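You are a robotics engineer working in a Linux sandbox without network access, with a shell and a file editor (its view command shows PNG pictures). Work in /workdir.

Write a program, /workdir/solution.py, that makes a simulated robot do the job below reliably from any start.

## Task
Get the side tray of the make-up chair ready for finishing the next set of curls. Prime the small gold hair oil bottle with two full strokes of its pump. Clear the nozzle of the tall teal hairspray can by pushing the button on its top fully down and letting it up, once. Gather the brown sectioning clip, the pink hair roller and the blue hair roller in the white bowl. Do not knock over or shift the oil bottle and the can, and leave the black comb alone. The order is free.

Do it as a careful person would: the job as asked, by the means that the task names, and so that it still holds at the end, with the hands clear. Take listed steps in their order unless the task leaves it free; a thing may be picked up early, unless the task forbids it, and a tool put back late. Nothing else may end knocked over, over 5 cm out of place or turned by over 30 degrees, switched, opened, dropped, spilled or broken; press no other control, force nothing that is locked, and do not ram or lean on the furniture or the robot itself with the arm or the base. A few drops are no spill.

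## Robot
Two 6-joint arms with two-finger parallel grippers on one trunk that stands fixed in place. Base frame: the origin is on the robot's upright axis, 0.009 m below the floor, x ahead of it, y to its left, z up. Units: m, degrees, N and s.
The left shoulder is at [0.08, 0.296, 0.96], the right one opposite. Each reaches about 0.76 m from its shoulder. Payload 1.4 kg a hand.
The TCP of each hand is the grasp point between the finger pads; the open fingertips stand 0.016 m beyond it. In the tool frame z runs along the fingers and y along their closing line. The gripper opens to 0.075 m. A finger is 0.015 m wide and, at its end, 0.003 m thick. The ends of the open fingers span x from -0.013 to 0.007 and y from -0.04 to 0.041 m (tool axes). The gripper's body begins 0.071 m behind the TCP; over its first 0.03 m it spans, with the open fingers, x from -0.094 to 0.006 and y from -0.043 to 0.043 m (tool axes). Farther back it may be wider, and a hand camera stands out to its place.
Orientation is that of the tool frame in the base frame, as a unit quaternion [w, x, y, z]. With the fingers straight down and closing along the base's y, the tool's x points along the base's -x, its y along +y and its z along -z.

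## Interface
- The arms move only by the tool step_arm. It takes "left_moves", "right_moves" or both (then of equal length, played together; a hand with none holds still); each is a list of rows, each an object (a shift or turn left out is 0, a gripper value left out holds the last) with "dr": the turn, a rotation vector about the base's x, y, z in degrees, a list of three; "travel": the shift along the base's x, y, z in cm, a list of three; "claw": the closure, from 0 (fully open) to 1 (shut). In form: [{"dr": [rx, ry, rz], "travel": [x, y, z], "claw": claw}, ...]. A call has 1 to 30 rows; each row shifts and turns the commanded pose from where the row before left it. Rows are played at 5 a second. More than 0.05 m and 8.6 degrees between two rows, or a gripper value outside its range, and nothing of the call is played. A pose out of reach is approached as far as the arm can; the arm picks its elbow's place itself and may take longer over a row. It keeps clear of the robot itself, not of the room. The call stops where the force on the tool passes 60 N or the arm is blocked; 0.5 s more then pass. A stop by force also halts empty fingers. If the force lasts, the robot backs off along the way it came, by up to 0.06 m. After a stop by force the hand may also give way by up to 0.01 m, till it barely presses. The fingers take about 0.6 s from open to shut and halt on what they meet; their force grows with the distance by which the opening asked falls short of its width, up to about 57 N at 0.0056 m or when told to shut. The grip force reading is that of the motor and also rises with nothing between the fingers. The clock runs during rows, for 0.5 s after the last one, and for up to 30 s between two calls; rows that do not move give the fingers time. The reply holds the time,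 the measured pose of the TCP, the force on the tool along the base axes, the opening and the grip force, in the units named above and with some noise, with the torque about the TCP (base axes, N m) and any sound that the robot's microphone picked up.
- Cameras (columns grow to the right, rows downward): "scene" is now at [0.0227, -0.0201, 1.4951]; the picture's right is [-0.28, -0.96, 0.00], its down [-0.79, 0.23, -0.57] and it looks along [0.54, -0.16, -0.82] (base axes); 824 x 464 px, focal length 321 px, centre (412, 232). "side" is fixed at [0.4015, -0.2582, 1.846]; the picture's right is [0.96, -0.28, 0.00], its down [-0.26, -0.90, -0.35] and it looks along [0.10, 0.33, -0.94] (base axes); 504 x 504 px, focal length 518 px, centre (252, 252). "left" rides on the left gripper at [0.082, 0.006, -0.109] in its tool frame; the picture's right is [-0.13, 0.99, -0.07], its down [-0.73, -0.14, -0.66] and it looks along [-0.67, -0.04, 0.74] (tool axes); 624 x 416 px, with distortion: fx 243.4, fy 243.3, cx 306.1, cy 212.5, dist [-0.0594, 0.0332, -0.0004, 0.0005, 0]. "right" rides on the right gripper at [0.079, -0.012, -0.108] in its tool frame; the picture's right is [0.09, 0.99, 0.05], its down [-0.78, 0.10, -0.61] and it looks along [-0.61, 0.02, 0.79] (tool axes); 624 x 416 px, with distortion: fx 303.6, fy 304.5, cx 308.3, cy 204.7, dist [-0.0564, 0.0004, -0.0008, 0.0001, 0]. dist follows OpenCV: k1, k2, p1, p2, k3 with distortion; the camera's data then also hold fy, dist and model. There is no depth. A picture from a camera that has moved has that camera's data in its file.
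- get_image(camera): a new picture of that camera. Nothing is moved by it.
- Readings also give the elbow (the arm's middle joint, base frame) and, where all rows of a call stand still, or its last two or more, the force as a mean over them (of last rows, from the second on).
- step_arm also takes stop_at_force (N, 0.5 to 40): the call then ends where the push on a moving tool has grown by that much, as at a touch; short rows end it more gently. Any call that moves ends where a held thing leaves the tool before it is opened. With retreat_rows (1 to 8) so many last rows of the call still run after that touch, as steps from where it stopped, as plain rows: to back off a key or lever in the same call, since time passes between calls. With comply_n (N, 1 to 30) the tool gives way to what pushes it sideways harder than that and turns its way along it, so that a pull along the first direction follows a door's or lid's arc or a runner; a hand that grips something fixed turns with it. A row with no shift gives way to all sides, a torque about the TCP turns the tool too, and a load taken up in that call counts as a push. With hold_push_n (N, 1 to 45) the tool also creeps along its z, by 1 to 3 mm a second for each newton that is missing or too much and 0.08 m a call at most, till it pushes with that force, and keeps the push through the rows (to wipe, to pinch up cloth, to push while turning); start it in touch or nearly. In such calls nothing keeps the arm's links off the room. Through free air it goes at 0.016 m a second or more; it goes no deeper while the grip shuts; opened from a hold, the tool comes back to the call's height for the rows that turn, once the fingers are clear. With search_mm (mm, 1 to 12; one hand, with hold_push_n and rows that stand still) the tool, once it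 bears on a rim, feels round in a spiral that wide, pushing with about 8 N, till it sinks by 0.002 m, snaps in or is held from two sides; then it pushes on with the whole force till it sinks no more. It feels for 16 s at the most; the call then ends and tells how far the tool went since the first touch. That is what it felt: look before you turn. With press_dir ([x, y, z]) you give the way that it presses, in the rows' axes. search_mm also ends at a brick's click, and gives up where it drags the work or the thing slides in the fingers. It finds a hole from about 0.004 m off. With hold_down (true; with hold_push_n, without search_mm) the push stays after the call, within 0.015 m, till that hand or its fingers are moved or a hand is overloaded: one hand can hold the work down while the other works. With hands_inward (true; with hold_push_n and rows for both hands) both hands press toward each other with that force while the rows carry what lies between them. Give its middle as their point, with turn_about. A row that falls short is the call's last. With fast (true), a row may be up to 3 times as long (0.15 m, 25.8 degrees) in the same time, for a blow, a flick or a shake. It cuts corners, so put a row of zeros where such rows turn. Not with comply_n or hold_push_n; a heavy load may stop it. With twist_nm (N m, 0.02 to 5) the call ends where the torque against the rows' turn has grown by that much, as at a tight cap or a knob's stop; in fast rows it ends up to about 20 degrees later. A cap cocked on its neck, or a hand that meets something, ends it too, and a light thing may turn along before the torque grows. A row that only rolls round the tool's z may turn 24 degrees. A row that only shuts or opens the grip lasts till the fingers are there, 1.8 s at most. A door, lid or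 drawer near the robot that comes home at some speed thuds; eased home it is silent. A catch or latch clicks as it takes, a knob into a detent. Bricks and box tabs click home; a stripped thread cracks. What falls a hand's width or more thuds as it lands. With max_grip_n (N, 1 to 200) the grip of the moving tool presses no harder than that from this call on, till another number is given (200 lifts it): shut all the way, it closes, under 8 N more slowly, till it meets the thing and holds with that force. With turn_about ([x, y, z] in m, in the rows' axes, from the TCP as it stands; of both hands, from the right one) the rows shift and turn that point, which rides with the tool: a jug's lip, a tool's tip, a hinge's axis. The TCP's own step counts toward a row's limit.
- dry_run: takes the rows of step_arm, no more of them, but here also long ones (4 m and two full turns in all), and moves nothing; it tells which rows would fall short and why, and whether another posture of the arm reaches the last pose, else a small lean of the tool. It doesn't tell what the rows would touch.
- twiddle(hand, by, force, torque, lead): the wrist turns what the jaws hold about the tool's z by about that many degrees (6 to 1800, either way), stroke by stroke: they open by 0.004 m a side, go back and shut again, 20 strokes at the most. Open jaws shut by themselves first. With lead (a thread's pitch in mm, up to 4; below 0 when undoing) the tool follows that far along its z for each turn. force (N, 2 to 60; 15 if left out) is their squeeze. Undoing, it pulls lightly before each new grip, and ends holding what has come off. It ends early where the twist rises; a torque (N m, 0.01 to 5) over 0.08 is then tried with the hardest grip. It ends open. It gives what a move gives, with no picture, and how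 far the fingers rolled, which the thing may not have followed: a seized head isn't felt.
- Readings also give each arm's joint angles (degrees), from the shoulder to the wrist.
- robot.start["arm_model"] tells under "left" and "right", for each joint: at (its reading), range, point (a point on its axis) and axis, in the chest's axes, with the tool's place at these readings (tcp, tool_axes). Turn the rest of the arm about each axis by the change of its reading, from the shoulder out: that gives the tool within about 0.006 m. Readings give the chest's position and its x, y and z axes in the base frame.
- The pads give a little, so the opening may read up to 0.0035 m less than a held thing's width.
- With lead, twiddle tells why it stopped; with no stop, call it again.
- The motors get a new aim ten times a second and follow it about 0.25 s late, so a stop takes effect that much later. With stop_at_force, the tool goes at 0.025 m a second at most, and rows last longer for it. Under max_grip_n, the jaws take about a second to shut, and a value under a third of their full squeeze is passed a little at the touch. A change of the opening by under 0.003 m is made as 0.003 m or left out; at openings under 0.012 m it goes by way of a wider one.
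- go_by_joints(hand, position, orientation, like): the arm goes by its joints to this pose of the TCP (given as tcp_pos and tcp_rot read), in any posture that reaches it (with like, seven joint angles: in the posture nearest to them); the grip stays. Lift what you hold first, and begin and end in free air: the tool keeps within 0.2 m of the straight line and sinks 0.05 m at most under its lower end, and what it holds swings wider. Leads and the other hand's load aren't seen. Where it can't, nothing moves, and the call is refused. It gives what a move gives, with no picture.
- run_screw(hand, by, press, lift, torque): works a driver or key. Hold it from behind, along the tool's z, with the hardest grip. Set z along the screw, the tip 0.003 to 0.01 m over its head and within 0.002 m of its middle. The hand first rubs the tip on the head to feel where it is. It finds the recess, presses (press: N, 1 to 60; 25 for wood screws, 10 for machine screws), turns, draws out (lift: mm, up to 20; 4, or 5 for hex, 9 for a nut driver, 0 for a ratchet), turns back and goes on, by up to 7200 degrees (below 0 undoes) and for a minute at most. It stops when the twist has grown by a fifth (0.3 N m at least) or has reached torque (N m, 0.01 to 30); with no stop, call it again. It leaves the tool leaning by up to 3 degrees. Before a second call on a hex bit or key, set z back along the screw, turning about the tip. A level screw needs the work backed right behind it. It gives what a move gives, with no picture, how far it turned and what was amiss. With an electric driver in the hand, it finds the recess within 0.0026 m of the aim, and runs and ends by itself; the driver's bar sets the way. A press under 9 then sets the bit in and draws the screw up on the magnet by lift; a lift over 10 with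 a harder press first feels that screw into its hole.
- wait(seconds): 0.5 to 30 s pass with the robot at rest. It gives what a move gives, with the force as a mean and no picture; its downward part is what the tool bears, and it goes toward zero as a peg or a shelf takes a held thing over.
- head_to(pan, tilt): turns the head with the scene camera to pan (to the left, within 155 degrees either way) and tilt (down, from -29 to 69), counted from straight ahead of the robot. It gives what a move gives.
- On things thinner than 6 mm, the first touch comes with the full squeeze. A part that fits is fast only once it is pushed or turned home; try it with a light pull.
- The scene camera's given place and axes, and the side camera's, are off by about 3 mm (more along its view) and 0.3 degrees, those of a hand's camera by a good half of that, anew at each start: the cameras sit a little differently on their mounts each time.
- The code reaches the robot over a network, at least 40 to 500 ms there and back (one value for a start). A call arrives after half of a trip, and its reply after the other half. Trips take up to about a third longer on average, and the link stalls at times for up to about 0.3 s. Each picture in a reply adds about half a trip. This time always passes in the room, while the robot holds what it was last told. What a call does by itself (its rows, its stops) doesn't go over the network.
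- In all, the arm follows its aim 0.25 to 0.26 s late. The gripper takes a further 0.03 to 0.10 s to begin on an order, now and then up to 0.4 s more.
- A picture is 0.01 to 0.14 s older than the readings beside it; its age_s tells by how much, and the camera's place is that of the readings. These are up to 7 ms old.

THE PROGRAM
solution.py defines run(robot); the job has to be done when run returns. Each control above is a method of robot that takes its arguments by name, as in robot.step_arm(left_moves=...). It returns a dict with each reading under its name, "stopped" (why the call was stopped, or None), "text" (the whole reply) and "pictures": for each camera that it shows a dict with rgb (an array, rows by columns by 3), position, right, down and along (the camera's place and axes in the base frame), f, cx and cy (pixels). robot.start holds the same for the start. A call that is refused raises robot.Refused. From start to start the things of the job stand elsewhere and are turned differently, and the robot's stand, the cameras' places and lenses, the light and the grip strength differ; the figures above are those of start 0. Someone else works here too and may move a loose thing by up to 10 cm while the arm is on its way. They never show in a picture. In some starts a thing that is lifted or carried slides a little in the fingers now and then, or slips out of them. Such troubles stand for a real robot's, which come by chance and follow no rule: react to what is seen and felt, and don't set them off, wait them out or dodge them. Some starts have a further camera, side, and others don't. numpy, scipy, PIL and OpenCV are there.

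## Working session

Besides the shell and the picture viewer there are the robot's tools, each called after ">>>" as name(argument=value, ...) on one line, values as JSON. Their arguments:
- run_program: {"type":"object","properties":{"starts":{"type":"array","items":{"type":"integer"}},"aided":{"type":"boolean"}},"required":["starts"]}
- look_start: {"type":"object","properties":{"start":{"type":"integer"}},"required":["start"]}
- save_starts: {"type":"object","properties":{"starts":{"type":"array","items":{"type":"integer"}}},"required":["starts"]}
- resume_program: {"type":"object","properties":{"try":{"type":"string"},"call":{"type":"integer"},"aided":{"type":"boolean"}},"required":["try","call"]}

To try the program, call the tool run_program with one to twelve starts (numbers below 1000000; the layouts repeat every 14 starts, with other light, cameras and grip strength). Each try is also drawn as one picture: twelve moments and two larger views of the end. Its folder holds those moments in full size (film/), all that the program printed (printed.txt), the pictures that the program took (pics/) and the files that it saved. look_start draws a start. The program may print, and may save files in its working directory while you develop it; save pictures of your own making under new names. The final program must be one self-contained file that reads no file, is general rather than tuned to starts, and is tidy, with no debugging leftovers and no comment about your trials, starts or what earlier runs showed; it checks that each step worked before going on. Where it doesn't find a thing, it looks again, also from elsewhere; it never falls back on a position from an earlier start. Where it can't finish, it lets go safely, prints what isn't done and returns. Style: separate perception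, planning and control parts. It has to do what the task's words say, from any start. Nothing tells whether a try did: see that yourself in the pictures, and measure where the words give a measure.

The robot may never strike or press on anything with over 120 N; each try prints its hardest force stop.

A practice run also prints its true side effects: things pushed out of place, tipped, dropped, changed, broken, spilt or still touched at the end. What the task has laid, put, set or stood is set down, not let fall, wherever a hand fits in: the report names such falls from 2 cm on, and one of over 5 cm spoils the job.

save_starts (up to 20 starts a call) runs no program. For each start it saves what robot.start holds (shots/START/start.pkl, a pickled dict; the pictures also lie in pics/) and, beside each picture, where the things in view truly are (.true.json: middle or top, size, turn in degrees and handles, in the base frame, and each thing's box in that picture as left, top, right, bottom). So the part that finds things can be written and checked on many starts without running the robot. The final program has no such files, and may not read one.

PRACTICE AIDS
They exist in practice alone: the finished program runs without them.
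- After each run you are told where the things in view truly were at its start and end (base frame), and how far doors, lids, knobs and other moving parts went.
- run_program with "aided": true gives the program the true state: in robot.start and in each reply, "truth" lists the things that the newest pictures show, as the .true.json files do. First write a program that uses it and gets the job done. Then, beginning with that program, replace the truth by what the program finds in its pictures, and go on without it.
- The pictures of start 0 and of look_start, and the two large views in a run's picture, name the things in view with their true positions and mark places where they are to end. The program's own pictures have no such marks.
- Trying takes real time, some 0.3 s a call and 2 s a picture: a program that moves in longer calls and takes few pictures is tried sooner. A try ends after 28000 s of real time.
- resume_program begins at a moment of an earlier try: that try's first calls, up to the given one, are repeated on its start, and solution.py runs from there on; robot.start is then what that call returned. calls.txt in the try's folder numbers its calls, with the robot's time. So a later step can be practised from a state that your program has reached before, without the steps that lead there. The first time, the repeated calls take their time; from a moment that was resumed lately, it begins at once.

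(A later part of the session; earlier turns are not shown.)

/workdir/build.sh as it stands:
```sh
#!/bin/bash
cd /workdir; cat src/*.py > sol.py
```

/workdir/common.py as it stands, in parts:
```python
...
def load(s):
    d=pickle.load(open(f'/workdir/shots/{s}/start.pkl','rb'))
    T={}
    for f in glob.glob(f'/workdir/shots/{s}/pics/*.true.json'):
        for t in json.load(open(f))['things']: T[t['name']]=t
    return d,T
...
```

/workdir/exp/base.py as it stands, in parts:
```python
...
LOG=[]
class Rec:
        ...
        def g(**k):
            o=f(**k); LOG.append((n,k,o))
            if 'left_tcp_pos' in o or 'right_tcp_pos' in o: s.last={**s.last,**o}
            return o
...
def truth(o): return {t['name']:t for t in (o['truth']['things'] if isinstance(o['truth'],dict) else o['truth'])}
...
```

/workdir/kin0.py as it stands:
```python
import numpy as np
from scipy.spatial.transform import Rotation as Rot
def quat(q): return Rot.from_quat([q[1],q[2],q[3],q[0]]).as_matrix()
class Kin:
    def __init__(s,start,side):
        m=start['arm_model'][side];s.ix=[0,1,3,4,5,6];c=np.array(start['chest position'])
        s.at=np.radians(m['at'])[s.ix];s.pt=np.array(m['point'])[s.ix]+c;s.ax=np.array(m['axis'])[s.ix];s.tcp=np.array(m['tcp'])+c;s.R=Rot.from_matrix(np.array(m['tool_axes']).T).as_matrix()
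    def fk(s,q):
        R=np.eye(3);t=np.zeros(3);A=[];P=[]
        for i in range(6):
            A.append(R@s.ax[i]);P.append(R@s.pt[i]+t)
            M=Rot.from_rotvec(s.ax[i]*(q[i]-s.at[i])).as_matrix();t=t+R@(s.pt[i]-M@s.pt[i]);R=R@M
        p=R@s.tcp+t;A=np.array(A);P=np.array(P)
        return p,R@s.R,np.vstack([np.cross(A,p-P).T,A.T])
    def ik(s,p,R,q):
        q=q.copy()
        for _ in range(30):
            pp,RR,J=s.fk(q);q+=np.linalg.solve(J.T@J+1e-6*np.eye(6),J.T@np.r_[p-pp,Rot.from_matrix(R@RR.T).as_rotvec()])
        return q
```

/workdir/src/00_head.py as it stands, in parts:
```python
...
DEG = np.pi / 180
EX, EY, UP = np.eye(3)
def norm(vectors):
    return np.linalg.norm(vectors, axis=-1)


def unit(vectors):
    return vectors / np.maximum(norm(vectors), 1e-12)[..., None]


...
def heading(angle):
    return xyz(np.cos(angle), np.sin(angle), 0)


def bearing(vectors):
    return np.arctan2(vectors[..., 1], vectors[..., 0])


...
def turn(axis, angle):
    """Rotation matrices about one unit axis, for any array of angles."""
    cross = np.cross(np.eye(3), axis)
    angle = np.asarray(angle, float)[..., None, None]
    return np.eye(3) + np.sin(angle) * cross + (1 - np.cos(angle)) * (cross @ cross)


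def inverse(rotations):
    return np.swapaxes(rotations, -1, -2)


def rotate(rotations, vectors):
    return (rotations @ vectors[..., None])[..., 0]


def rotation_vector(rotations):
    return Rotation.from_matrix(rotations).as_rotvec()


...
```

```bash
cd /workdir && ls runs runs/003_start10 runs/003_start10/pics v | head -100; cat t3.py t4.py t5.py; python -c "
from common import *
d,T=load(10)
for k,v in d.items():
    if k not in ('pictures','text'): print(k,v)
for k,v in T.items(): print(v)
"
```

```text
runs:
002_start10
003_start10

runs/003_start10:
calls.txt
film
film.png
log.pkl
pics
printed.txt
solution.py

runs/003_start10/pics:
000_left.json
000_left.png
000_right.json
000_right.png
000_scene.json
000_scene.png
000_side.json
000_side.png
003_right.json
003_right.png
007_right.json
007_right.png
013_right.json
013_right.png
019_right.json
019_right.png
025_right.json
025_right.png
029_right.json
029_right.png
043_right.json
043_right.png
047_right.json
047_right.png
053_right.json
053_right.png
059_right.json
059_right.png
065_right.json
065_right.png
071_right.json
071_right.png
073_right.json
073_right.png

v:
a.png
b.png
scene_0.png
scene_12.png
scene_6.png
from common import *
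import sys
np.set_printoptions(suppress=True,linewidth=200)
L=pickle.load(open(glob.glob(f'runs/{sys.argv[1]}*/log.pkl')[0],'rb'))
for i,(n,k,o) in enumerate(L):
    if n=='cmd' and i%2==0:
        r=L[i-1][2];t=tr(r);p=np.array(r[k+'_tcp_pos']);nm='oil pump' if p[2]<.97 else 'teal hairspray button'
        print(round(o[0][2],3),p,r.get(k+'_mean force'),r[k+'_ft_torque'][1],t[nm]['now'],t[nm]['handles'][0])
from common import *
from kin0 import *
import sys
np.set_printoptions(suppress=True,linewidth=200)
D=[];TT=[]
for run in ('002','003'):
  L=pickle.load(open(glob.glob(f'runs/{run}*/log.pkl')[0],'rb'));K=Kin(L[0][2],'right')
  for i,(n,k,o) in enumerate(L):
    if n=='cmd':
        r=L[i-1][2];q=np.radians(r[k+'_joint angles'])[K.ix];p,R,J=K.fk(q);qc=K.ik(*o,q)
        tau=J.T@np.r_[r[k+'_mean force'],r[k+'_ft_torque']]
        D.append(q-qc);TT.append(tau);t=tr(r)
        if run=='003' and (4<i<46 or i>88 and i<132): print(round(o[0][2],3),((p-r[k+'_tcp_pos'])*1000).round(1),np.degrees(q).round(1),np.degrees(q-qc).round(1),tau.round(2),t['teal hairspray button']['now'])
D=np.array(D);TT=np.array(TT)
for j in range(6): print(j,np.polyfit(D[:,j],TT[:,j],1),np.corrcoef(D[:,j],TT[:,j])[0,1],np.degrees(D[:,j]).min(),np.degrees(D[:,j]).max())
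from common import *
from fit0 import *
from kin0 import *
np.set_printoptions(suppress=True,linewidth=200)
P=pics('002');T=tr(P[0][2]);O,R=trayframe(T);K=Kin(P[0][2],'right')
P=[x for x in P if x[0]=='right'][:10]+[x for x in pics('003')[4:] if x[0]=='right'][:4]
CAN=[(.0274,0),(.0274,.2),(.0264,.207),(.0214,.215),(.0155,.2214),(.017,.2215),(.017,.227),(.0095,.2271),(.0085,.2455)]
BOT=[(.023,0),(.0206,.0905),(.0136,.094),(.0136,.116),(.0079,.1161),(.0077,.140)]
cb=np.array(T['teal hairspray button']['handles'][0][:2]+[O[2]]);bb=np.array(T['oil pump']['handles'][0][:2]+[O[2]])
vs=[View(p[1]) for p in P];tcp=[np.array(p[2]['right_tcp_pos']) for p in P]
def fmask(i):
    v=vs[i];o=P[i][2];Rt=quat(o['right_tcp_rot']);g=o['right_grip_width']/2;m=np.zeros(v.rgb.shape[:2],np.uint8)
    for s in (1,-1):
        pts=np.array([(.005,g-.001,.018),(.005,g+.004,.018),(-.01,g-.001,.016),(-.06,g-.001,-.055),(-.01,g+.032,-.06),(-.06,g+.032,-.055),(-.0,g+.032,-.075)])*[1,s,1]
        cv2.fillConvexPoly(m,cv2.convexHull(v.project(tcp[i]+pts@Rt.T).astype(np.int32)),1)
    pts=np.array([(x,y,z) for x in (-.05,.002) for y in (-.055,.055) for z in (-.058,-.12)])
    cv2.fillConvexPoly(m,cv2.convexHull(v.project(tcp[i]+pts@Rt.T).astype(np.int32)),1)
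    return m
FM=[fmask(i) for i in range(len(P))]
s0=np.array([.2435,.1298,.031,-.0014,.026,.026,.0368, .036,.051,.060,.065,.0665,0,0,0])
def one(i,e,s):
    v=vs[i].moved(Rot.from_rotvec(e[:3]).as_matrix(),e[3:],tcp[i]);out=[]
    BOWL=list(zip(s[7:12],(0,.015,.03,.045,.06)));O2=O+s[12:15]
    p,t,w=lathe(CAN,[(0,16),(6,16),(8,16)],v.origin-cb,[16,2,2,2,0,2,0,5]);out.append([v,p+cb,t,w&~hidden(BOWL,p+cb-O,v.origin-O),False])
    p,t,w=lathe(BOT,[(0,16),(1,16),(2,16),(3,24),(5,20)],v.origin-bb,[10,0,6,0,6]);out.append([v,p+bb,t,w,False])
    p,t,w=lathe(BOWL,[(0,20),(4,48)],v.origin-O2,[4,4,4,4]);out.append([v,p+O2,t,w*.5,False])
    p,t=rim(*s[:3]);M=R@rotz(s[6]);p=O+R@s[3:6]+p@M.T;out.append([v,p,t@M.T,1.*~(hidden(CAN,p-cb,v.origin-cb)|hidden(BOWL,p-O,v.origin-O)),True])
    for n,r in (('small hair roller',.0125),('medium hair roller',.0165)):
        M=rotz(np.radians(T[n]['yaw']))@Rot.from_rotvec([0,np.pi/2,0]).as_matrix();c=np.array(T[n]['centre'])
        p,t,w=lathe([(r,-.0315),(r,.0315)],[(0,16),(1,16)],(v.origin-c)@M,[10]);out.append([v,c+p@M.T,t@M.T,w,False])
    for o in out: o[3]=o[3]*(sample(FM[i],vs[i].moved(Rot.from_rotvec(e[:3]).as_matrix(),e[3:],tcp[i]).project(o[1])[None])[0]==0)
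    return out
E=[];n=len(P)
for i in range(n):
    best=None
    for e0 in ([0,-.05,0,-.006,.004,.01],[.03,-.04,0,0,.004,.005],[.02,-.04,0,-.004,.0,.008]):
        r=fit(lambda e:one(i,e,s0),e0,[.02]*3+[.005]*3,[8,6,4,3,2,1.5,1])
        if best is None or r[2]>best[2]: best=r
    E.append(best[0])
def model(x): return sum([one(i,x[15+6*i:21+6*i],x[:15]) for i in range(n)],[])
x,sd,q=fit(model,np.r_[s0,np.ravel(E)],[.002]*6+[.003]+[.004]*5+[.001]*3+([.02]*3+[.005]*3)*n,[2,1.5,1,1])
print((x[:15]*1000).round(1),(sd[:15]*1000).round(1),q)
for i in range(n):
    e=x[15+6*i:21+6*i];q=np.radians(P[i][2]['right_joint angles'])[K.ix];p,Rt,J=K.fk(q)
    print(i,np.degrees(e[:3]).round(1),(e[3:]*1000).round(1),'tool',np.degrees(e[:3]@Rt).round(1),(e[3:]@Rt*1000).round(1),'q',np.degrees(q).round(),'dq',np.degrees(np.linalg.solve(J,np.r_[e[3:],e[:3]])).round(1))
m=model(x);ims=[]
for i in range(6):
    im=show(m[6*i:6*i+6],1);cv2.drawContours(im,cv2.findContours(FM[i],0,1)[0],-1,(0,0,255));ims.append(im)
cv2.imwrite('v/a.png',grid(ims,3))
stopped None
clock 0.0
left_tcp_pos [0.2947, 0.3765, 0.8841]
left_tcp_rot [0.005, 0.006, 1.0, -0.002]
left_contact_force [0.1, -0.3, 0.6]
left_ft_torque [-0.03, -0.05, 0.02]
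left_grip_width 0.075
left_finger_force 0.1
left_joint angles [-15.5, 7.4, 0.0, 119.0, 53.1, 89.6, -16.2]
left_elbow [0.112, 0.3139, 1.2221]
right_tcp_pos [0.3932, -0.2997, 0.8844]
right_tcp_rot [-0.008, -0.002, 1.0, 0.003]
right_contact_force [-0.3, -0.5, -0.4]
right_ft_torque [-0.02, -0.01, -0.02]
right_grip_width 0.075
right_finger_force 0.1
right_joint angles [-0.1, 26.8, 0.0, 93.5, 60.6, 89.7, -0.2]
right_elbow [0.199, -0.3001, 1.1959]
chest position [0.0, -0.0, 0.9601]
chest axes [[1.0, 0.0, 0.0], [0.0, 1.0, 0.0], [0.0, 0.0, 1.0]]
head pan, tilt [-10.4, 47.4]
arm_model {'left': {'at': [-15.49, 7.37, 0.0, 119.01, 53.07, 89.6, -16.17], 'range': [[-148.0, 173.0], [-88.0, 118.0], [0.0, 0.0], [2.0, 175.0], [-88.0, 88.0], [2.0, 178.0], [-118.0, 118.0]], 'point': [[0.06, 0.3, -0.0409], [0.0793, 0.3053, 0.0], [0.0793, 0.3053, 0.0], [0.1119, 0.3144, 0.2618], [0.3363, 0.3766, 0.1648], [0.375, 0.3873, 0.0912], [0.3373, 0.3766, 0.0555]], 'axis': [[0.0, 0.0, -1.0], [-0.2672, 0.9637, 0.0], [0.0, 0.0, 0.0], [-0.2672, 0.9637, 0.0], [-0.2672, 0.9637, 0.0], [0.9636, 0.2671, 0.0095], [-0.011, 0.0041, 0.9999]], 'slides': [False, False, False, False, False, False, False], 'tcp': [0.2948, 0.3766, -0.076], 'tool_axes': [[-0.9999, 0.0118, -0.0111], [0.0118, 0.9999, -0.004], [0.011, -0.0041, -0.9999]]}, 'right': {'at': [-0.06, 26.81, 0.0, 93.47, 60.59, 89.69, -0.25], 'range': [[-148.0, 173.0], [-88.0, 118.0], [0.0, 0.0], [2.0, 175.0], [-88.0, 88.0], [2.0, 178.0], [-118.0, 118.0]], 'point': [[0.06, -0.3, -0.0409], [0.08, -0.3, 0.0], [0.08, -0.3, 0.0], [0.1991, -0.3001, 0.2356], [0.4409, -0.3004, 0.1639], [0.4793, -0.3005, 0.0893], [0.4392, -0.3002, 0.0546]], 'axis': [[0.0, 0.0, 1.0], [0.0011, 1.0, 0.0], [0.0, 0.0, 0.0], [0.0011, 1.0, 0.0], [0.0011, 1.0, 0.0], [-0.9999, 0.0011, 0.0152], [-0.0152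, 0.0054, -0.9999]], 'slides': [False, False, False, False, False, False, False], 'tcp': [0.3933, -0.2996, -0.0757], 'tool_axes': [[-0.9999, -0.0032, 0.0152], [-0.0031, 1.0, 0.0055], [-0.0152, 0.0054, -0.9999]]}}
{'name': 'oil pump', 'centre': [0.596, -0.218, 0.906], 'handles': [[0.594, -0.22, 0.916]], 'moves': 'slides', 'axis': [0.0, 0.0, -1.0], 'now': -0.0, 'shut_open': [0.0, 0.007]}
{'name': 'teal hairspray button', 'centre': [0.617, -0.157, 1.013], 'handles': [[0.617, -0.157, 1.022]], 'moves': 'slides', 'axis': [0.0, 0.0, -1.0], 'now': -0.0, 'shut_open': [0.0, 0.003]}
{'name': 'sectioning clip', 'centre': [0.437, 0.048, 0.783], 'size': [0.107, 0.014, 0.013], 'yaw': -45.0, 'tilt': 1, 'foot_top_z': [0.776, 0.789], 'box': [20, 255, 50, 317]}
{'name': 'tint bowl', 'centre': [0.494, -0.098, 0.806], 'size': [0.136, 0.133, 0.06], 'yaw': 97.0, 'tilt': 0, 'foot_top_z': [0.776, 0.837], 'box': [-25, 306, 17, 394]}
{'name': 'small hair roller', 'centre': [0.389, -0.051, 0.79], 'size': [0.063, 0.027, 0.027], 'yaw': 97.0, 'tilt': 0, 'foot_top_z': [0.776, 0.803]}
{'name': 'medium hair roller', 'centre': [0.334, 0.007, 0.793], 'size': [0.063, 0.035, 0.035], 'yaw': 97.0, 'tilt': 0, 'foot_top_z': [0.776, 0.811]}
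{'name': 'hair oil bottle', 'centre': [0.594, -0.22, 0.835], 'size': [0.046, 0.046, 0.118], 'yaw': 127.0, 'tilt': 0, 'foot_top_z': [0.776, 0.894]}
{'name': 'firm hold hairspray can', 'centre': [0.617, -0.157, 0.89], 'size': [0.055, 0.055, 0.227], 'yaw': 69.0, 'tilt': 0, 'foot_top_z': [0.776, 1.003], 'box': [-22, 362, 23, 420]}
{'name': 'tail comb', 'centre': [0.547, 0.014, 0.778], 'size': [0.215, 0.026, 0.004], 'yaw': 137.0, 'tilt': 0, 'foot_top_z': [0.776, 0.78], 'box': [47, 295, 83, 372]}
{'name': 'brown clip jaw', 'centre': [0.43, 0.04, 0.783], 'moves': 'turns', 'axis': [-0.01, -0.01, 1.0], 'pivot': [0.447, 0.029, 0.776], 'now': -0.0, 'shut_open': [0.0, 32.0], 'box': [10, 253, 47, 310]}
```

View /workdir/start0/pics/000_scene.png

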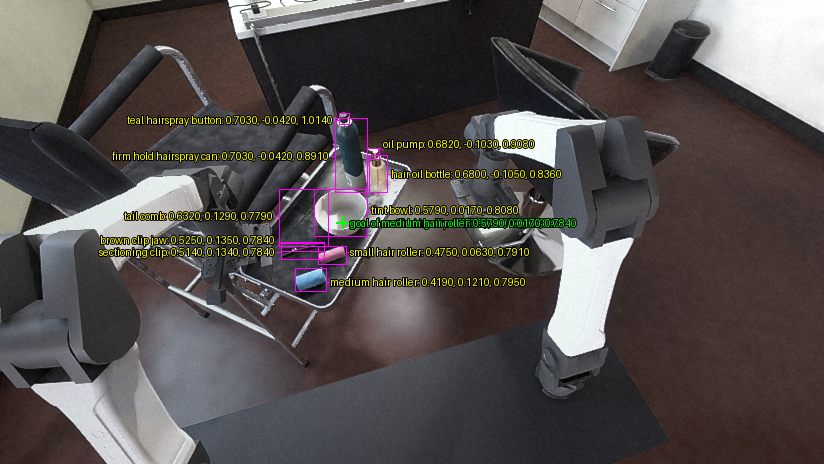

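```bash
cd /workdir && cat runs/003_start10/printed.txt | cut -c1-260 | head -150
```

```text
2.3 cmd [ 0.3732 -0.2997  0.9544] err mm [ 0.9 -0.3 -0.9] deg [0.  0.2 0. ] F [1.9, 0.5, 0.7] [0.03, 0.04, 0.02] q [0.0, -7.9, 0.0, 120.2, 37.9, 90.0, 0.0] None
4.6 cmd [ 0.4944 -0.2398  0.9462] err mm [-3.7 -0.8 -1.4] deg [-0.   0.6 -0.4] F [-3.6, -0.7, 0.2] [0.03, 0.07, -0.05] q [7.8, 5.4, 0.0, 118.9, 6.3, 89.7, -0.2] None
7.2 cmd [ 0.5933 -0.225   0.9462] err mm [-2.4 -0.9  2.9] deg [ 0.2 -0.4 -0.4] F [-5.7, -1.1, -1.0] [0.08, -0.06, -0.02] q [7.9, 25.7, 0.0, 92.3, 11.6, 89.8, -0.1] None
9.2 cmd [ 0.5933 -0.225   0.9312] err mm [ 0.4 -0.3  7.1] deg [ 0.2 -0.5 -0.4] F [-0.2, 1.0, 2.1] [-0.03, 0.02, 0.0] q [7.9, 26.8, 0.0, 93.1, 9.5, 89.8, -0.1] None
11.4 cmd [ 0.593  -0.2247  0.9262] err mm [ 0.6 -0.3  7.2] deg [ 0.2 -0.5 -0.4] F [0.2, 0.2, 2.5] [0.05, 0.06, 0.0] q [7.9, 27.1, 0.0, 93.9, 8.5, 89.8, -0.1] None
13.0 cmd [ 0.593  -0.2247  0.9222] err mm [ 0.6 -0.3  7.1] deg [ 0.2 -0.5 -0.4] F [-0.9, -0.8, 2.3] [0.06, 0.09, -0.04] q [7.9, 27.4, 0.0, 94.4, 7.6, 89.8, -0.1] None
     [ 0.5936 -0.225   0.9293] [0.41, -0.29, 2.6] -0.0 [[0.594, -0.22, 0.916]] 0
14.4 cmd [ 0.593  -0.2247  0.9182] err mm [ 0.5 -0.2  6.7] deg [ 0.2 -0.5 -0.4] F [-0.1, 0.0, 2.1] [-0.01, 0.11, -0.01] q [7.9, 27.7, 0.0, 95.0, 6.8, 89.8, -0.1] None
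     [ 0.5935 -0.2249  0.9249] [0.67, -0.5, 2.43] -0.0 [[0.594, -0.22, 0.916]] 0
15.8 cmd [ 0.593  -0.2247  0.9142] err mm [ 1.2 -0.3  6.9] deg [ 0.2 -0.5 -0.4] F [0.0, -0.7, 1.5] [0.02, 0.05, 0.0] q [7.9, 28.1, 0.0, 95.4, 6.0, 89.8, -0.1] None
     [ 0.5942 -0.225   0.9211] [0.57, -0.33, 2.52] -0.0 [[0.594, -0.22, 0.916]] 0
17.8 cmd [ 0.593  -0.2247  0.9102] err mm [ 3.2  0.2 10.3] deg [ 0.2 -1.3 -0.4] F [0.8, -1.3, 2.4] [0.05, 0.06, 0.02] q [8.0, 28.2, 0.0, 95.8, 4.7, 89.8, -0.1] None
     [ 0.5962 -0.2245  0.9205] [0.44, -0.81, 2.92] -0.0 [[0.594, -0.22, 0.916]] 0
19.2 cmd [ 0.593  -0.2247  0.9062] err mm [ 4.8  0.4 13. ] deg [ 0.4 -1.9 -0.3] F [0.9, 0.6, 2.7] [0.02, -0.04, -0.06] q [8.0, 28.4, 0.0, 96.3, 3.5, 89.8, -0.1] None
     [ 0.5978 -0.2243  0.9192] [0.78, -0.29, 2.75] -0.0 [[0.594, -0.219, 0.916]] 0
20.8 cmd [ 0.593  -0.2247  0.9022] err mm [ 5.9  0.5 15.9] deg [ 0.3 -2.3 -0.5] F [-0.6, -0.4, 2.6] [0.02, -0.03, 0.01] q [7.9, 28.5, 0.0, 96.7, 2.5, 89.8, -0.1] None
     [ 0.5989 -0.2242  0.9181] [0.82, -0.21, 3.32] -0.0 [[0.594, -0.219, 0.916]] 0
22.2 cmd [ 0.593  -0.2247  0.8982] err mm [ 7.2 -0.  18.9] deg [ 0.4 -2.7 -0.5] F [0.3, 0.2, 2.8] [0.03, -0.07, -0.05] q [7.9, 28.7, 0.0, 97.1, 1.4, 89.8, -0.1] None
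     [ 0.6002 -0.2247  0.9171] [0.39, -0.25, 3.56] -0.0 [[0.594, -0.219, 0.916]] 0
24.2 cmd [ 0.593  -0.2247  0.8942] err mm [ 8.9  0.4 21.2] deg [ 0.4 -3.2 -0.5] F [0.2, -0.9, 3.9] [0.02, -0.04, -0.02] q [7.9, 29.0, 0.0, 97.3, 0.4, 89.9, -0.1] None
     [ 0.6019 -0.2243  0.9154] [0.12, -0.02, 3.92] -0.0 [[0.595, -0.219, 0.916]] 0
25.7 cmd [ 0.593  -0.2247  0.8902] err mm [10.6  0.9 24.6] deg [ 0.6 -3.9 -0.4] F [-0.8, -0.3, 3.2] [0.04, -0.1, -0.02] q [7.9, 29.1, 0.0, 97.7, -0.8, 89.9, -0.1] None
     [ 0.6036 -0.2238  0.9148] [0.31, 0.1, 3.73] -0.0 [[0.595, -0.219, 0.916]] 0
27.2 cmd [ 0.593  -0.2247  0.8862] err mm [13.   1.4 27.1] deg [ 0.6 -4.5 -0.4] F [-1.1, 0.3, 3.9] [0.05, -0.02, 0.04] q [8.0, 29.5, 0.0, 97.8, -1.9, 89.9, -0.1] None
     [ 0.606  -0.2233  0.9133] [-0.19, -0.2, 4.72] -0.0 [[0.595, -0.219, 0.916]] 0
28.7 cmd [ 0.593  -0.2247  0.8822] err mm [14.8  1.4 31. ] deg [ 0.7 -5.1 -0.4] F [0.2, -0.1, 5.0] [0.03, -0.05, 0.01] q [8.0, 29.6, 0.0, 98.2, -3.1, 89.9, -0.1] None
     [ 0.6078 -0.2233  0.9132] [0.05, -0.41, 4.69] -0.0 [[0.597, -0.219, 0.916]] 1
30.7 cmd [ 0.593  -0.2247  0.8782] err mm [17.9  1.9 35. ] deg [ 0.8 -6.1 -0.4] F [0.5, -0.1, 6.4] [0.04, 0.02, 0.0] q [7.9, 30.0, 0.0, 98.3, -4.4, 89.9, -0.1] None
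     [ 0.6109 -0.2228  0.9132] [-0.27, 0.0, 5.31] -0.0 [[0.6, -0.218, 0.917]] 2
32.1 cmd [ 0.593  -0.2247  0.8742] err mm [20.2  2.1 38.8] deg [ 0.9 -6.8 -0.5] F [0.6, -0.3, 4.3] [0.02, -0.03, -0.02] q [7.9, 30.2, 0.0, 98.5, -5.6, 89.9, -0.1] None
     [ 0.6132 -0.2226  0.913 ] [-0.09, -0.26, 5.84] -0.0 [[0.602, -0.218, 0.917]] 3
34.5 cmd [ 0.593  -0.2247  0.8822] err mm [20.1  2.1 31. ] deg [ 0.9 -6.8 -0.5] F [-0.7, -1.1, 3.7] [0.02, -0.03, -0.03] q [7.9, 30.2, 0.0, 98.5, -5.5, 89.9, -0.1] None
     [ 0.6131 -0.2226  0.9132] [-0.45, -0.4, 2.89] -0.0 [[0.602, -0.218, 0.917]] 3
36.4 cmd [ 0.593  -0.2247  0.8902] err mm [16.1  1.1 23.1] deg [ 0.8 -5.4 -0.4] F [-0.8, -0.3, 1.7] [0.05, -0.07, 0.0] q [7.9, 29.8, 0.0, 98.1, -3.3, 89.8, -0.2] None
     [ 0.6091 -0.2236  0.9133] [-0.83, -0.56, 1.0] -0.0 [[0.598, -0.218, 0.916]] 1
38.2 cmd [ 0.593  -0.2247  0.8982] err mm [12.9  1.  15.3] deg [ 0.6 -4.1 -0.4] F [0.3, -0.2, 0.5] [0.01, -0.13, -0.06] q [7.9, 29.6, 0.0, 97.4, -1.2, 89.8, -0.2] None
     [ 0.6059 -0.2237  0.9135] [-0.55, -0.41, 0.19] -0.0 [[0.595, -0.219, 0.916]] 0
40.1 cmd [ 0.593  -0.2247  0.9062] err mm [9.5 0.4 8.1] deg [ 0.4 -2.7 -0.3] F [-0.4, 0.3, -0.6] [0.0, -0.1, -0.04] q [7.9, 29.4, 0.0, 96.6, 1.3, 89.8, -0.2] None
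     [ 0.6025 -0.2243  0.9143] [-0.36, -0.39, -1.14] -0.0 [[0.592, -0.219, 0.916]] 0
41.9 cmd [ 0.593  -0.2247  0.9142] err mm [ 4.4 -0.4  0.7] deg [ 0.2 -1.2 -0.4] F [0.4, 0.2, -1.3] [0.03, -0.06, -0.08] q [7.9, 29.0, 0.0, 96.0, 3.9, 89.8, -0.2] None
     [ 0.5974 -0.2251  0.9149] [0.09, -0.18, -1.86] -0.0 [[0.587, -0.22, 0.916]] 0
43.8 cmd [ 0.593  -0.2247  0.9222] err mm [ 0.8 -1.  -6.3] deg [-0.   0.2 -0.3] F [0.4, -0.5, -1.8] [0.03, -0.09, 0.0] q [7.9, 28.7, 0.0, 95.2, 6.2, 89.8, -0.2] None
     [ 0.5938 -0.2257  0.9159] [-0.21, 0.2, -2.68] -0.0 [[0.584, -0.22, 0.916]] 0
45.7 cmd [ 0.593  -0.2247  0.9302] err mm [-1.  -0.9 -9.7] deg [-0.1  1.  -0.3] F [-0.1, 0.2, -3.0] [-0.03, -0.03, -0.03] q [7.9, 28.4, 0.0, 94.1, 8.5, 89.8, -0.2] None
     [ 0.592  -0.2256  0.9205] [-0.82, -0.46, -2.57] -0.0 [[0.583, -0.22, 0.916]] 0
47.5 cmd [ 0.593  -0.2247  0.9382] err mm [-1.7 -1.3 -9.4] deg [-0.1  1.  -0.3] F [0.7, 0.1, -1.2] [0.0, -0.09, -0.05] q [7.9, 27.7, 0.0, 93.1, 10.1, 89.8, -0.2] None
     [ 0.5913 -0.226   0.9288] [-0.11, -0.13, -3.32] -0.0 [[0.583, -0.22, 0.916]] 0
49.6 cmd [ 0.4944 -0.2398  0.9462] err mm [ 1.6 -0.1 -1.6] deg [-0.1  0.4 -0.3] F [3.5, 0.5, 0.7] [-0.03, 0.03, 0.01] q [7.8, 6.4, 0.0, 117.9, 6.1, 89.7, -0.3] None
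51.6 cmd [ 0.5197 -0.188   1.0508] err mm [ 0.3 -0.8 -5.1] deg [-0.   0.7 -0.3] F [1.5, -0.5, -1.1] [0.04, 0.03, 0.01] q [13.3, 3.8, 0.0, 104.0, 12.9, 89.2, -0.2] None
54.2 cmd [ 0.6165 -0.1632  1.0508] err mm [-1.6 -0.9  3.8] deg [ 0.3 -0.5 -0.2] F [-5.9, -0.5, -2.5] [0.08, -0.02, 0.0] q [13.6, 24.9, 0.0, 76.3, 18.1, 89.4, -0.1] None
56.2 cmd [ 0.6165 -0.1632  1.0358] err mm [-1.4 -0.6  6.8] deg [ 0.3 -0.5 -0.2] F [1.3, -0.1, 2.1] [0.0, 0.04, 0.0] q [13.6, 25.0, 0.0, 78.8, 15.6, 89.4, -0.1] None
58.5 cmd [ 0.6179 -0.1626  1.0308] err mm [-1.1 -0.8  9.1] deg [ 0.4 -0.7 -0.2] F [-0.6, -0.3, 1.5] [-0.02, 0.05, 0.04] q [13.6, 25.3, 0.0, 79.2, 14.7, 89.4, -0.1] None
59.9 cmd [ 0.6179 -0.1626  1.0268] err mm [-1.4 -1.5  7. ] deg [ 0.4 -0.6 -0.2] F [-0.1, 0.3, 1.7] [0.01, 0.09, 0.03] q [13.6, 25.4, 0.0, 80.3, 13.8, 89.4, -0.1] None
     [ 0.6165 -0.1641  1.0338] [-0.22, 0.01, 1.76] -0.0 [[0.617, -0.157, 1.022]] 0
61.3 cmd [ 0.6179 -0.1626  1.0228] err mm [-1.1 -0.9  9. ] deg [ 0.4 -0.7 -0.2] F [-0.6, 0.4, 1.6] [0.01, 0.12, -0.01] q [13.6, 25.3, 0.0, 80.9, 12.9, 89.4, -0.1] None
     [ 0.6168 -0.1635  1.0318] [0.68, -0.47, 2.13] -0.0 [[0.617, -0.157, 1.022]] 0
62.8 cmd [ 0.6179 -0.1626  1.0188] err mm [-1.9 -0.9  8. ] deg [ 0.4 -0.6 -0.2] F [0.1, 0.2, 1.2] [0.02, 0.04, 0.0] q [13.6, 25.3, 0.0, 82.0, 12.1, 89.4, -0.1] None
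     [ 0.616  -0.1635  1.0268] [-0.73, -0.53, 1.7] -0.0 [[0.617, -0.157, 1.022]] 0
64.7 cmd [ 0.6179 -0.1626  1.0148] err mm [-1.3 -1.   9.6] deg [ 0.4 -0.9 -0.2] F [0.2, -0.4, 1.6] [0.01, 0.07, -0.01] q [13.6, 25.4, 0.0, 82.6, 11.1, 89.4, -0.1] None
     [ 0.6166 -0.1636  1.0244] [-0.04, 0.15, 2.44] -0.0 [[0.617, -0.157, 1.022]] 0
66.2 cmd [ 0.6179 -0.1626  1.0108] err mm [ 1.4  0.1 13. ] deg [ 0.6 -1.5 -0.1] F [1.0, 0.1, 2.4] [0.01, 0.04, -0.05] q [13.6, 25.6, 0.0, 83.1, 9.7, 89.4, -0.1] None
     [ 0.6193 -0.1625  1.0238] [0.5, 0.01, 2.85] -0.0 [[0.617, -0.157, 1.022]] 0
67.7 cmd [ 0.6179 -0.1626  1.0068] err mm [ 3.3  0.2 16.2] deg [ 0.7 -2.4 -0.2] F [1.6, -0.8, 2.5] [-0.01, 0.01, -0.01] q [13.6, 25.6, 0.0, 83.9, 8.0, 89.4, -0.1] None
     [ 0.6212 -0.1624  1.023 ] [2.14, 0.33, 3.21] -0.0 [[0.617, -0.157, 1.022]] 0
69.1 cmd [ 0.6179 -0.1626  1.0028] err mm [ 4.   0.7 18.9] deg [ 0.8 -2.8 -0.2] F [0.5, -0.3, 3.3] [0.01, 0.01, 0.04] q [13.7, 25.6, 0.0, 84.6, 6.9, 89.4, -0.1] None
     [ 0.6219 -0.1619  1.0217] [1.12, 0.09, 3.37] 0.0009 [[0.617, -0.157, 1.021]] 0
71.1 cmd [ 0.6179 -0.1626  0.9988] err mm [ 4.4  0.4 21.2] deg [ 1.  -3.1 -0.3] F [0.5, 0.3, 3.5] [0.02, 0.07, 0.0] q [13.6, 25.6, 0.0, 85.2, 6.0, 89.4, -0.1] None
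     [ 0.6223 -0.1622  1.02  ] [1.64, -0.01, 3.84] 0.0023 [[0.618, -0.157, 1.02]] 0
72.5 cmd [ 0.6179 -0.1626  0.9948] err mm [ 5.4  0.8 24.6] deg [ 1.1 -3.6 -0.3] F [0.4, 0.1, 4.3] [-0.01, 0.1, 0.0] q [13.6, 25.6, 0.0, 85.7, 5.0, 89.4, -0.1] None
     [ 0.6233 -0.1618  1.0194] [0.94, -0.14, 3.99] 0.0027 [[0.619, -0.157, 1.02]] 0
74.0 cmd [ 0.6179 -0.1626  0.9908] err mm [ 6.3  1.3 28.2] deg [ 1.2 -4.2 -0.2] F [1.0, 0.7, 3.7] [-0.01, 0.01, 0.0] q [13.6, 25.5, 0.0, 86.3, 3.8, 89.4, -0.1] None
     [ 0.6242 -0.1613  1.019 ] [0.5, 0.27, 3.9] 0.003 [[0.62, -0.157, 1.019]] 1
75.5 cmd [ 0.6179 -0.1626  0.9868] err mm [ 7.7  1.6 31.7] deg [ 1.3 -4.8 -0.2] F [-0.4, 0.3, 4.2] [0.01, -0.05, 0.02] q [13.6, 25.6, 0.0, 86.9, 2.5, 89.4, -0.1] None
     [ 0.6256 -0.161   1.0185] [0.4, -0.21, 4.4] 0.003 [[0.621, -0.156, 1.019]] 1
77.5 cmd [ 0.6179 -0.1626  0.9828] err mm [ 9.3  1.7 35.5] deg [ 1.6 -5.6 -0.2] F [0.9, -0.8, 4.2] [0.01, 0.01, -0.01] q [13.6, 25.6, 0.0, 87.5, 1.1, 89.4, -0.1] None
     [ 0.6272 -0.1609  1.0183] [1.26, 0.17, 5.31] 0.003 [[0.623, -0.156, 1.02]] 1
79.0 cmd [ 0.6179 -0.1626  0.9788] err mm [10.1  2.  39.1] deg [ 1.6 -6.1 -0.2] F [-1.3, 0.0, 4.8] [0.06, -0.02, 0.01] q [13.6, 25.6, 0.0, 88.0, 0.2, 89.4, -0.1] None
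     [ 0.628  -0.1606  1.0179] [-0.23, -0.1, 4.49] 0.003 [[0.623, -0.156, 1.02]] 2
80.4 cmd [ 0.6179 -0.1626  0.9748] err mm [11.6  2.3 42.9] deg [ 1.9 -6.8 -0.3] F [0.2, -0.5, 4.7] [0.02, 0.0, 0.02] q [13.6, 25.7, 0.0, 88.5, -1.2, 89.4, -0.1] None
     [ 0.6295 -0.1603  1.0177] [-1.67, -0.67, 4.61] 0.003 [[0.625, -0.155, 1.02]] 2
81.8 cmd [ 0.6179 -0.1626  0.9708] err mm [13.5  2.6 46.7] deg [ 1.9 -7.3 -0.3] F [0.1, 0.1, 5.8] [0.04, -0.04, 0.02] q [13.6, 25.9, 0.0, 88.9, -2.4, 89.4, -0.1] None
     [ 0.6314 -0.16    1.0175] [-0.06, 0.34, 5.24] 0.003 [[0.627, -0.155, 1.02]] 2
83.8 cmd [ 0.6179 -0.1626  0.9668] err mm [14.5  3.1 50.2] deg [ 2.1 -8.1 -0.2] F [-0.8, -0.2, 4.2] [0.01, 0.0, 0.0] q [13.6, 25.9, 0.0, 89.6, -3.9, 89.4, -0.1] None
     [ 0.6324 -0.1595  1.017 ] [0.16, -0.39, 5.73] 0.003 [[0.628, -0.155, 1.02]] 3
86.3 cmd [ 0.6179 -0.1626  0.9748] err mm [14.   2.8 42.5] deg [ 2.1 -7.7 -0.2] F [-4.1, -1.8, 2.4] [0.04, -0.12, -0.01] q [13.6, 25.9, 0.0, 89.2, -3.0, 89.4, -0.1] None
     [ 0.6319 -0.1598  1.0173] [-4.54, -1.16, 2.37] 0.003 [[0.627, -0.155, 1.02]] 2
88.2 cmd [ 0.6179 -0.1626  0.9828] err mm [12.3  2.5 35.2] deg [ 1.8 -6.6 -0.2] F [-3.0, -1.3, 0.4] [0.04, -0.12, 0.02] q [13.6, 25.9, 0.0, 88.1, -0.8, 89.4, -0.1] None
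     [ 0.6302 -0.1601  1.018 ] [-2.96, -1.06, 1.43] 0.003 [[0.626, -0.155, 1.02]] 2
90.0 cmd [ 0.6179 -0.1626  0.9908] err mm [10.   2.1 27.6] deg [ 1.5 -5.3 -0.2] F [-4.3, -0.7, 1.5] [0.04, -0.1, 0.01] q [13.6, 25.9, 0.0, 86.9, 1.8, 89.4, -0.1] None
     [ 0.6279 -0.1605  1.0184] [-4.15, -1.31, 0.31] 0.003 [[0.623, -0.156, 1.02]] 1
91.9 cmd [ 0.6179 -0.1626  0.9988] err mm [ 7.9  1.3 20.1] deg [ 1.2 -4.2 -0.2] F [-3.5, -0.8, 0.5] [0.07, -0.09, 0.01] q [13.6, 25.9, 0.0, 85.7, 4.1, 89.4, -0.1] None
     [ 0.6258 -0.1613  1.0189] [-3.21, -1.11, -0.54] 0.003 [[0.621, -0.156, 1.019]] 1
93.8 cmd [ 0.6179 -0.1626  1.0068] err mm [ 5.7  0.9 13.6] deg [ 0.9 -2.9 -0.3] F [-2.4, -0.7, -0.5] [0.03, -0.06, 0.0] q [13.6, 25.9, 0.0, 84.4, 6.6, 89.4, -0.1] None
     [ 0.6236 -0.1617  1.0204] [-3.86, -1.2, -0.99] 0.002 [[0.618, -0.157, 1.02]] 0
95.6 cmd [ 0.6179 -0.1626  1.0148] err mm [3.8 0.2 8. ] deg [ 0.7 -2.  -0.2] F [-3.0, 0.1, -2.0] [0.02, -0.07, -0.01] q [13.6, 25.9, 0.0, 83.1, 8.8, 89.4, -0.1] None
     [ 0.6217 -0.1624  1.0228] [-3.75, -0.62, -1.68] -0.0 [[0.617, -0.157, 1.022]] 0
97.4 cmd [ 0.6179 -0.1626  1.0228] err mm [ 1.  -0.7  1.7] deg [ 0.3 -0.7 -0.2] F [-3.6, -0.6, -1.8] [0.05, -0.12, -0.02] q [13.6, 25.9, 0.0, 81.7, 11.6, 89.4, -0.1] None
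     [ 0.6189 -0.1633  1.0245] [-3.2, -0.7, -2.13] -0.0 [[0.617, -0.157, 1.022]] 0
99.3 cmd [ 0.6179 -0.1626  1.0308] err mm [-0.5 -0.6 -2.1] deg [ 0.2 -0.1 -0.2] F [-3.2, -0.5, -2.7] [0.04, -0.06, -0.02] q [13.6, 26.0, 0.0, 80.2, 13.7, 89.4, -0.1] None
     [ 0.6174 -0.1632  1.0287] [-3.38, -0.71, -2.98] -0.0 [[0.617, -0.157, 1.022]] 0
101.1 cmd [ 0.6179 -0.1626  1.0388] err mm [-0.1 -0.6 -2.2] deg [ 0.2 -0.1 -0.2] F [-2.0, -0.2, -2.2] [0.04, -0.09, -0.01] q [13.6, 26.0, 0.0, 78.4, 15.5, 89.4, -0.1] None
     [ 0.6178 -0.1632  1.0366] [-4.11, -1.37, -2.84] -0.0 [[0.617, -0.157, 1.022]] 0
103.1 cmd [ 0.5197 -0.188   1.0508] err mm [3.1 0.5 1.6] deg [ 0.2 -0.2 -0.2] F [3.4, -0.1, 0.7] [0.01, -0.01, -0.02] q [13.4, 3.8, 0.0, 103.0, 12.9, 89.3, -0.2] None
                                                                                                                                                                                                                                                                    
```

```bash
cd /workdir && cat > src/12_arm_model.py <<'EOF'
# The arm's joints: swing, shoulder, elbow, wrist pitch, wrist yaw, roll. Each turns about its
# axis and carries a link to the next; the last link ends at the TCP.
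ARM_BASES = {"left": np.array([0.06, 0.3, 0.96]), "right": np.array([0.06, -0.3, 0.96])}
JOINT_AXES = np.array([UP, EY, EY, EY, EX, UP])
LINKS = np.array([(0.02, 0, 0), (0, 0, 0.264), (-0.06, 0, 0.245), (0, 0, 0.074), (0, 0, 0),
                  (0.044, 0, 0.1663)])
JOINT_LOW = np.array([-120, -80, 36, -84, -80, -114]) * DEG
JOINT_HIGH = np.array([120, 110, 168, 84, 80, 114]) * DEG


class Pose(namedtuple("Pose", "position rotation")):
    """A place of the tool frame, or an array of many."""

    def to_base(self, points):
        return self.position[..., None, :] + points @ inverse(self.rotation)

    def shifted(self, shift):
        return Pose(self.position + shift, self.rotation)


def chain(side, joints):
    """The places of the six joints and the TCP, and the frame that follows each joint."""
    places = [np.broadcast_to(ARM_BASES[side], joints.shape[:-1] + (3,))]
    frames = [np.eye(3)]
    for i, (axis, link) in enumerate(zip(JOINT_AXES, LINKS)):
        frames.append(frames[-1] @ turn(axis, joints[..., i]))
        places.append(places[-1] + frames[-1] @ link)
    return np.stack(places, -2), np.stack(frames[1:], -3)


def pose_at(side, joints):
    places, frames = chain(side, joints)
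    return Pose(places[..., -1, :], frames[..., -1, :, :])


def joints_at(side, pose):
    """The joints for a pose, elbow up. Out of reach, the elbow comes out beyond its limit."""
    wrist = pose.position - pose.rotation @ LINKS[5] - ARM_BASES[side]
    swing = bearing(wrist)
    local = turn(UP, -swing) @ pose.rotation
    pitch = np.arctan2(local[..., 0, 2], local[..., 2, 2]) % (2 * np.pi)
    out = norm(wrist[..., :2]) - LINKS[0, 0] - LINKS[3, 2] * np.sin(pitch)
    up = wrist[..., 2] - LINKS[3, 2] * np.cos(pitch)
    upper, fore = norm(LINKS[1:3])
    cosine = (out ** 2 + up ** 2 - upper ** 2 - fore ** 2) / (2 * upper * fore)
    bend = np.arccos(np.clip(cosine, -1, 1))
    shoulder = np.arctan2(out, up) - np.arctan2(fore * np.sin(bend), upper + fore * np.cos(bend))
    elbow = bend - np.arctan2(LINKS[2, 0], LINKS[2, 2])
    return np.stack([swing, shoulder, elbow, pitch - shoulder - elbow,
                     -np.arcsin(np.clip(local[..., 1, 2], -1, 1)),
                     np.arctan2(local[..., 1, 0], local[..., 1, 1])], -1)


def levers(side, joints, point):
    """How a point of the tool frame moves with each joint: one row for each joint."""
    places, frames = chain(side, joints)
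    return np.cross(rotate(frames, JOINT_AXES), places[-1] + frames[-1] @ point - places[:-1])


def tool_rotation(direction, tilt, roll=0.0):
    """Fingers that point down, swung forward by the tilt toward a compass direction."""
    return turn(UP, direction) @ turn(EY, np.pi - tilt) @ turn(UP, roll)


EOF
./build.sh; python -c "
from common import *
from sol import *
from kin0 import quat
np.set_printoptions(suppress=True,linewidth=200)
for s in (0,3,4,10):
  d,T=load(s)
  for side in ('left','right'):
    P=Pose(np.array(d[side+'_tcp_pos']),quat(d[side+'_tcp_rot']));q=joints_at(side,P);Q=pose_at(side,q)
    print((q/DEG).round(1),d[side+'_joint angles'],abs(Q.position-P.position).max(),abs(Q.rotation-P.rotation).max())
for s in range(14):
  d,T=load(s);o=''
  for n in ('oil pump','teal hairspray button'):
    for side in ('left','right'):
      p=np.array(T[n]['handles'][0])-ARM_BASES[side];e=unit(p[:2]);o+=f' | {side[0]} r {norm(p[:2]):.3f} az {bearing(p)/DEG:.0f}'
      if side=='right':
        for m in ('tint bowl','firm hold hairspray can' if n=='oil pump' else 'hair oil bottle'):
          b=np.array(T[m]['centre'][:2])-T[n]['handles'][0][:2];o+=f' {m[:4]} ({b@e:.3f},{np.cross(e,b):.3f})'
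  print(s,o, 'spout',np.round(np.array(T['oil pump']['centre'])-T['oil pump']['handles'][0],3))
" 2>/dev/null
cat > exp/e3.py <<'EOF'
KP=np.array([90,90,90,10,10,10.])
OFF=np.array([1.3,-3.0,3.7,-3.6,1.7,0.8])*DEG
TIP=np.array([.007,0,.016])
class JA:
    def __init__(s,r,side):
        s.r=r;s.side=side;s.P=s.read();s.q=joints_at(side,s.P)
    def read(s): return Pose(np.array(s.r.last[s.side+'_tcp_pos']),quat(s.r.last[s.side+'_tcp_rot']))
    def now(s): return joints_at(s.side,s.read())
    def tip(s): return pose_at(s.side,s.now()+OFF).to_base(TIP[None])[0]
    def go(s,*qs,n=None,claw=None,still=2,**k):
        rows=[]
        for q in qs:
            Q=pose_at(s.side,q)
            m=n or int(max(1,np.ceil(norm(Q.position-s.P.position)/.025),np.ceil(abs(q-s.q).max()/DEG/4)))
            for i in range(m):
                Q=pose_at(s.side,s.q+(q-s.q)*(i+1)/m)
                rows.append({'travel':((Q.position-s.P.position)*100).tolist(),'dr':(rotation_vector(Q.rotation@s.P.rotation.T)/DEG).tolist()});s.P=Q
            s.q=q
        rows+=[{'travel':[0,0,0]}]*still
        if claw is not None: rows[0]['claw']=claw
        for i in range(0,len(rows),30): o=s.r.step_arm(**{s.side+'_moves':rows[i:i+30]},**k)
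        LOG.append(('cmdq',s.side,s.q.copy()))
        return o
def main(r):
    np.set_printoptions(suppress=True,linewidth=250)
    T=truth(r.start);a=JA(r,'right')
    a.go(joints_at('right',Pose(a.P.position+[0,0,.09],tool_rotation(0,35*DEG))),claw=1)
    for name,body,tilt,full in (('oil pump','hair oil bottle',80,.0069),('teal hairspray button','firm hold hairspray can',85,.0029)):
        pu=np.array(T[name]['handles'][0]);az=bearing(pu-ARM_BASES['right']);e=heading(az);R=tool_rotation(az,tilt*DEG)
        def q_for(p): return joints_at('right',Pose(p-R@TIP,R))-OFF
        def show(tag,o):
            t=truth(o);g=t.get(name,{})
            print(tag,round(o['clock'],1),'tip',((a.tip()-pu)@turn(UP,az)*1000).round(1),'q',(a.now()/DEG).round(1),'lag',((a.q-a.now())/DEG).round(1),'F',o.get('right_mean force'),o['stopped'],g.get('now'),((np.array(g.get('handles',[pu])[0])-pu)@turn(UP,az)*1000).round(),t.get(body,{}).get('tilt'))
            return g.get('now',0),t.get(body,{}).get('tilt',0)
        show('back',a.go(q_for(pu-.08*e+.04*UP)));r.get_image(camera='right')
        show('over',a.go(q_for(pu+.003*e+.03*UP)))
        q=q_for(pu+.003*e+.008*UP);show('hover',a.go(q,n=4))
        show('hover',a.go(a.q+q-a.now(),n=2));r.get_image(camera='right')
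        q0=a.now();show('relax',a.go(q0,n=2))
        per=-levers('right',q0,TIP)[:,2]/KP;print('per N',per/DEG)
        more=0
        for F in np.arange(1,26):
            o=a.go(q0+per*F,n=2);now,tl=show(f'F{F}',o)
            more+=now>=full
            if more>3 or tl>3 or o['stopped']: print(o['text']);break
        r.get_image(camera='right')
        for f in np.arange(F-2,-1,-2): show(f'F{f}',a.go(q0+per*f,n=3))
        show('off',a.go(q0-per,n=2));r.get_image(camera='right')
        if name=='oil pump':
            show('quick',a.go(q0+per*F,n=10));r.get_image(camera='right')
            show('off',a.go(q0-per,n=10))
        show('over',a.go(q_for(pu+.003*e+.03*UP)))
        show('back',a.go(q_for(pu-.1*e+.04*UP)))
EOF
cat src/00_head.py src/12_arm_model.py exp/base.py exp/e3.py > solution.py
```

```text
[-11.6  26.3  93.5  59.7   0.5 -11.8] [11.6, 26.2, 0.0, 93.7, 59.6, 89.5, 11.7] 2.7755575615628914e-17 2.402592014227878e-16
[-0.3 26.8 93.4 59.9  0.3 -0.3] [-0.3, 26.8, 0.0, 93.4, 60.0, 90.4, -0.3] 0.0 6.140921104957897e-16
[ 0.2 26.6 93.3 59.8 -0.5  0.3] [-0.3, 26.7, 0.0, 93.2, 59.9, 90.4, -0.3] 1.1102230246251565e-16 2.220446049250313e-16
[ 0.1 26.7 93.5 59.8 -0.3 -0.2] [0.1, 26.7, 0.0, 93.4, 59.9, 89.6, -0.2] 1.1102230246251565e-16 1.1102230246251565e-16
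[-0.3 26.7 93.3 59.8  0.5  0.1] [0.3, 26.6, 0.0, 93.3, 59.8, 89.6, -0.2] 1.1102230246251565e-16 4.440892098500626e-16
[-61.4  24.8  97.   58.5   0.7 -61.4] [-61.4, 24.8, 0.0, 96.9, 58.5, 90.7, -61.4] 1.1102230246251565e-16 2.220446049250313e-16
[ 15.5   7.4 119.   53.1   0.4  16.2] [-15.5, 7.4, 0.0, 119.0, 53.1, 89.6, -16.2] 1.1102230246251565e-16 3.3306690738754696e-16
[-0.1 26.8 93.4 60.7 -0.3 -0.3] [-0.1, 26.8, 0.0, 93.5, 60.6, 89.7, -0.2] 1.1102230246251565e-16 2.5326962749261384e-16
0  | l r 0.741 az -33 | r r 0.650 az 17 tint (-0.060,0.147) firm (0.041,0.053) | l r 0.728 az -28 | r r 0.693 az 22 tint (-0.093,0.101) hair (-0.045,-0.050) spout [ 0.002  0.002 -0.009]
1  | l r 0.833 az -44 | r r 0.597 az 2 tint (-0.097,0.125) firm (0.025,0.062) | l r 0.808 az -40 | r r 0.625 az 8 tint (-0.115,0.075) hair (-0.031,-0.059) spout [ 0.002  0.002 -0.01 ]
2  | l r 0.738 az -29 | r r 0.691 az 21 tint (-0.048,0.152) firm (0.044,0.050) | l r 0.732 az -24 | r r 0.737 az 25 tint (-0.085,0.108) hair (-0.048,-0.046) spout [ 0.001  0.002 -0.01 ]
3  | l r 0.682 az -43 | r r 0.518 az 15 tint (0.059,0.147) firm (0.066,0.009) | l r 0.712 az -38 | r r 0.584 az 16 tint (-0.005,0.138) hair (-0.066,-0.008) spout [ 0.002 -0.001 -0.01 ]
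```

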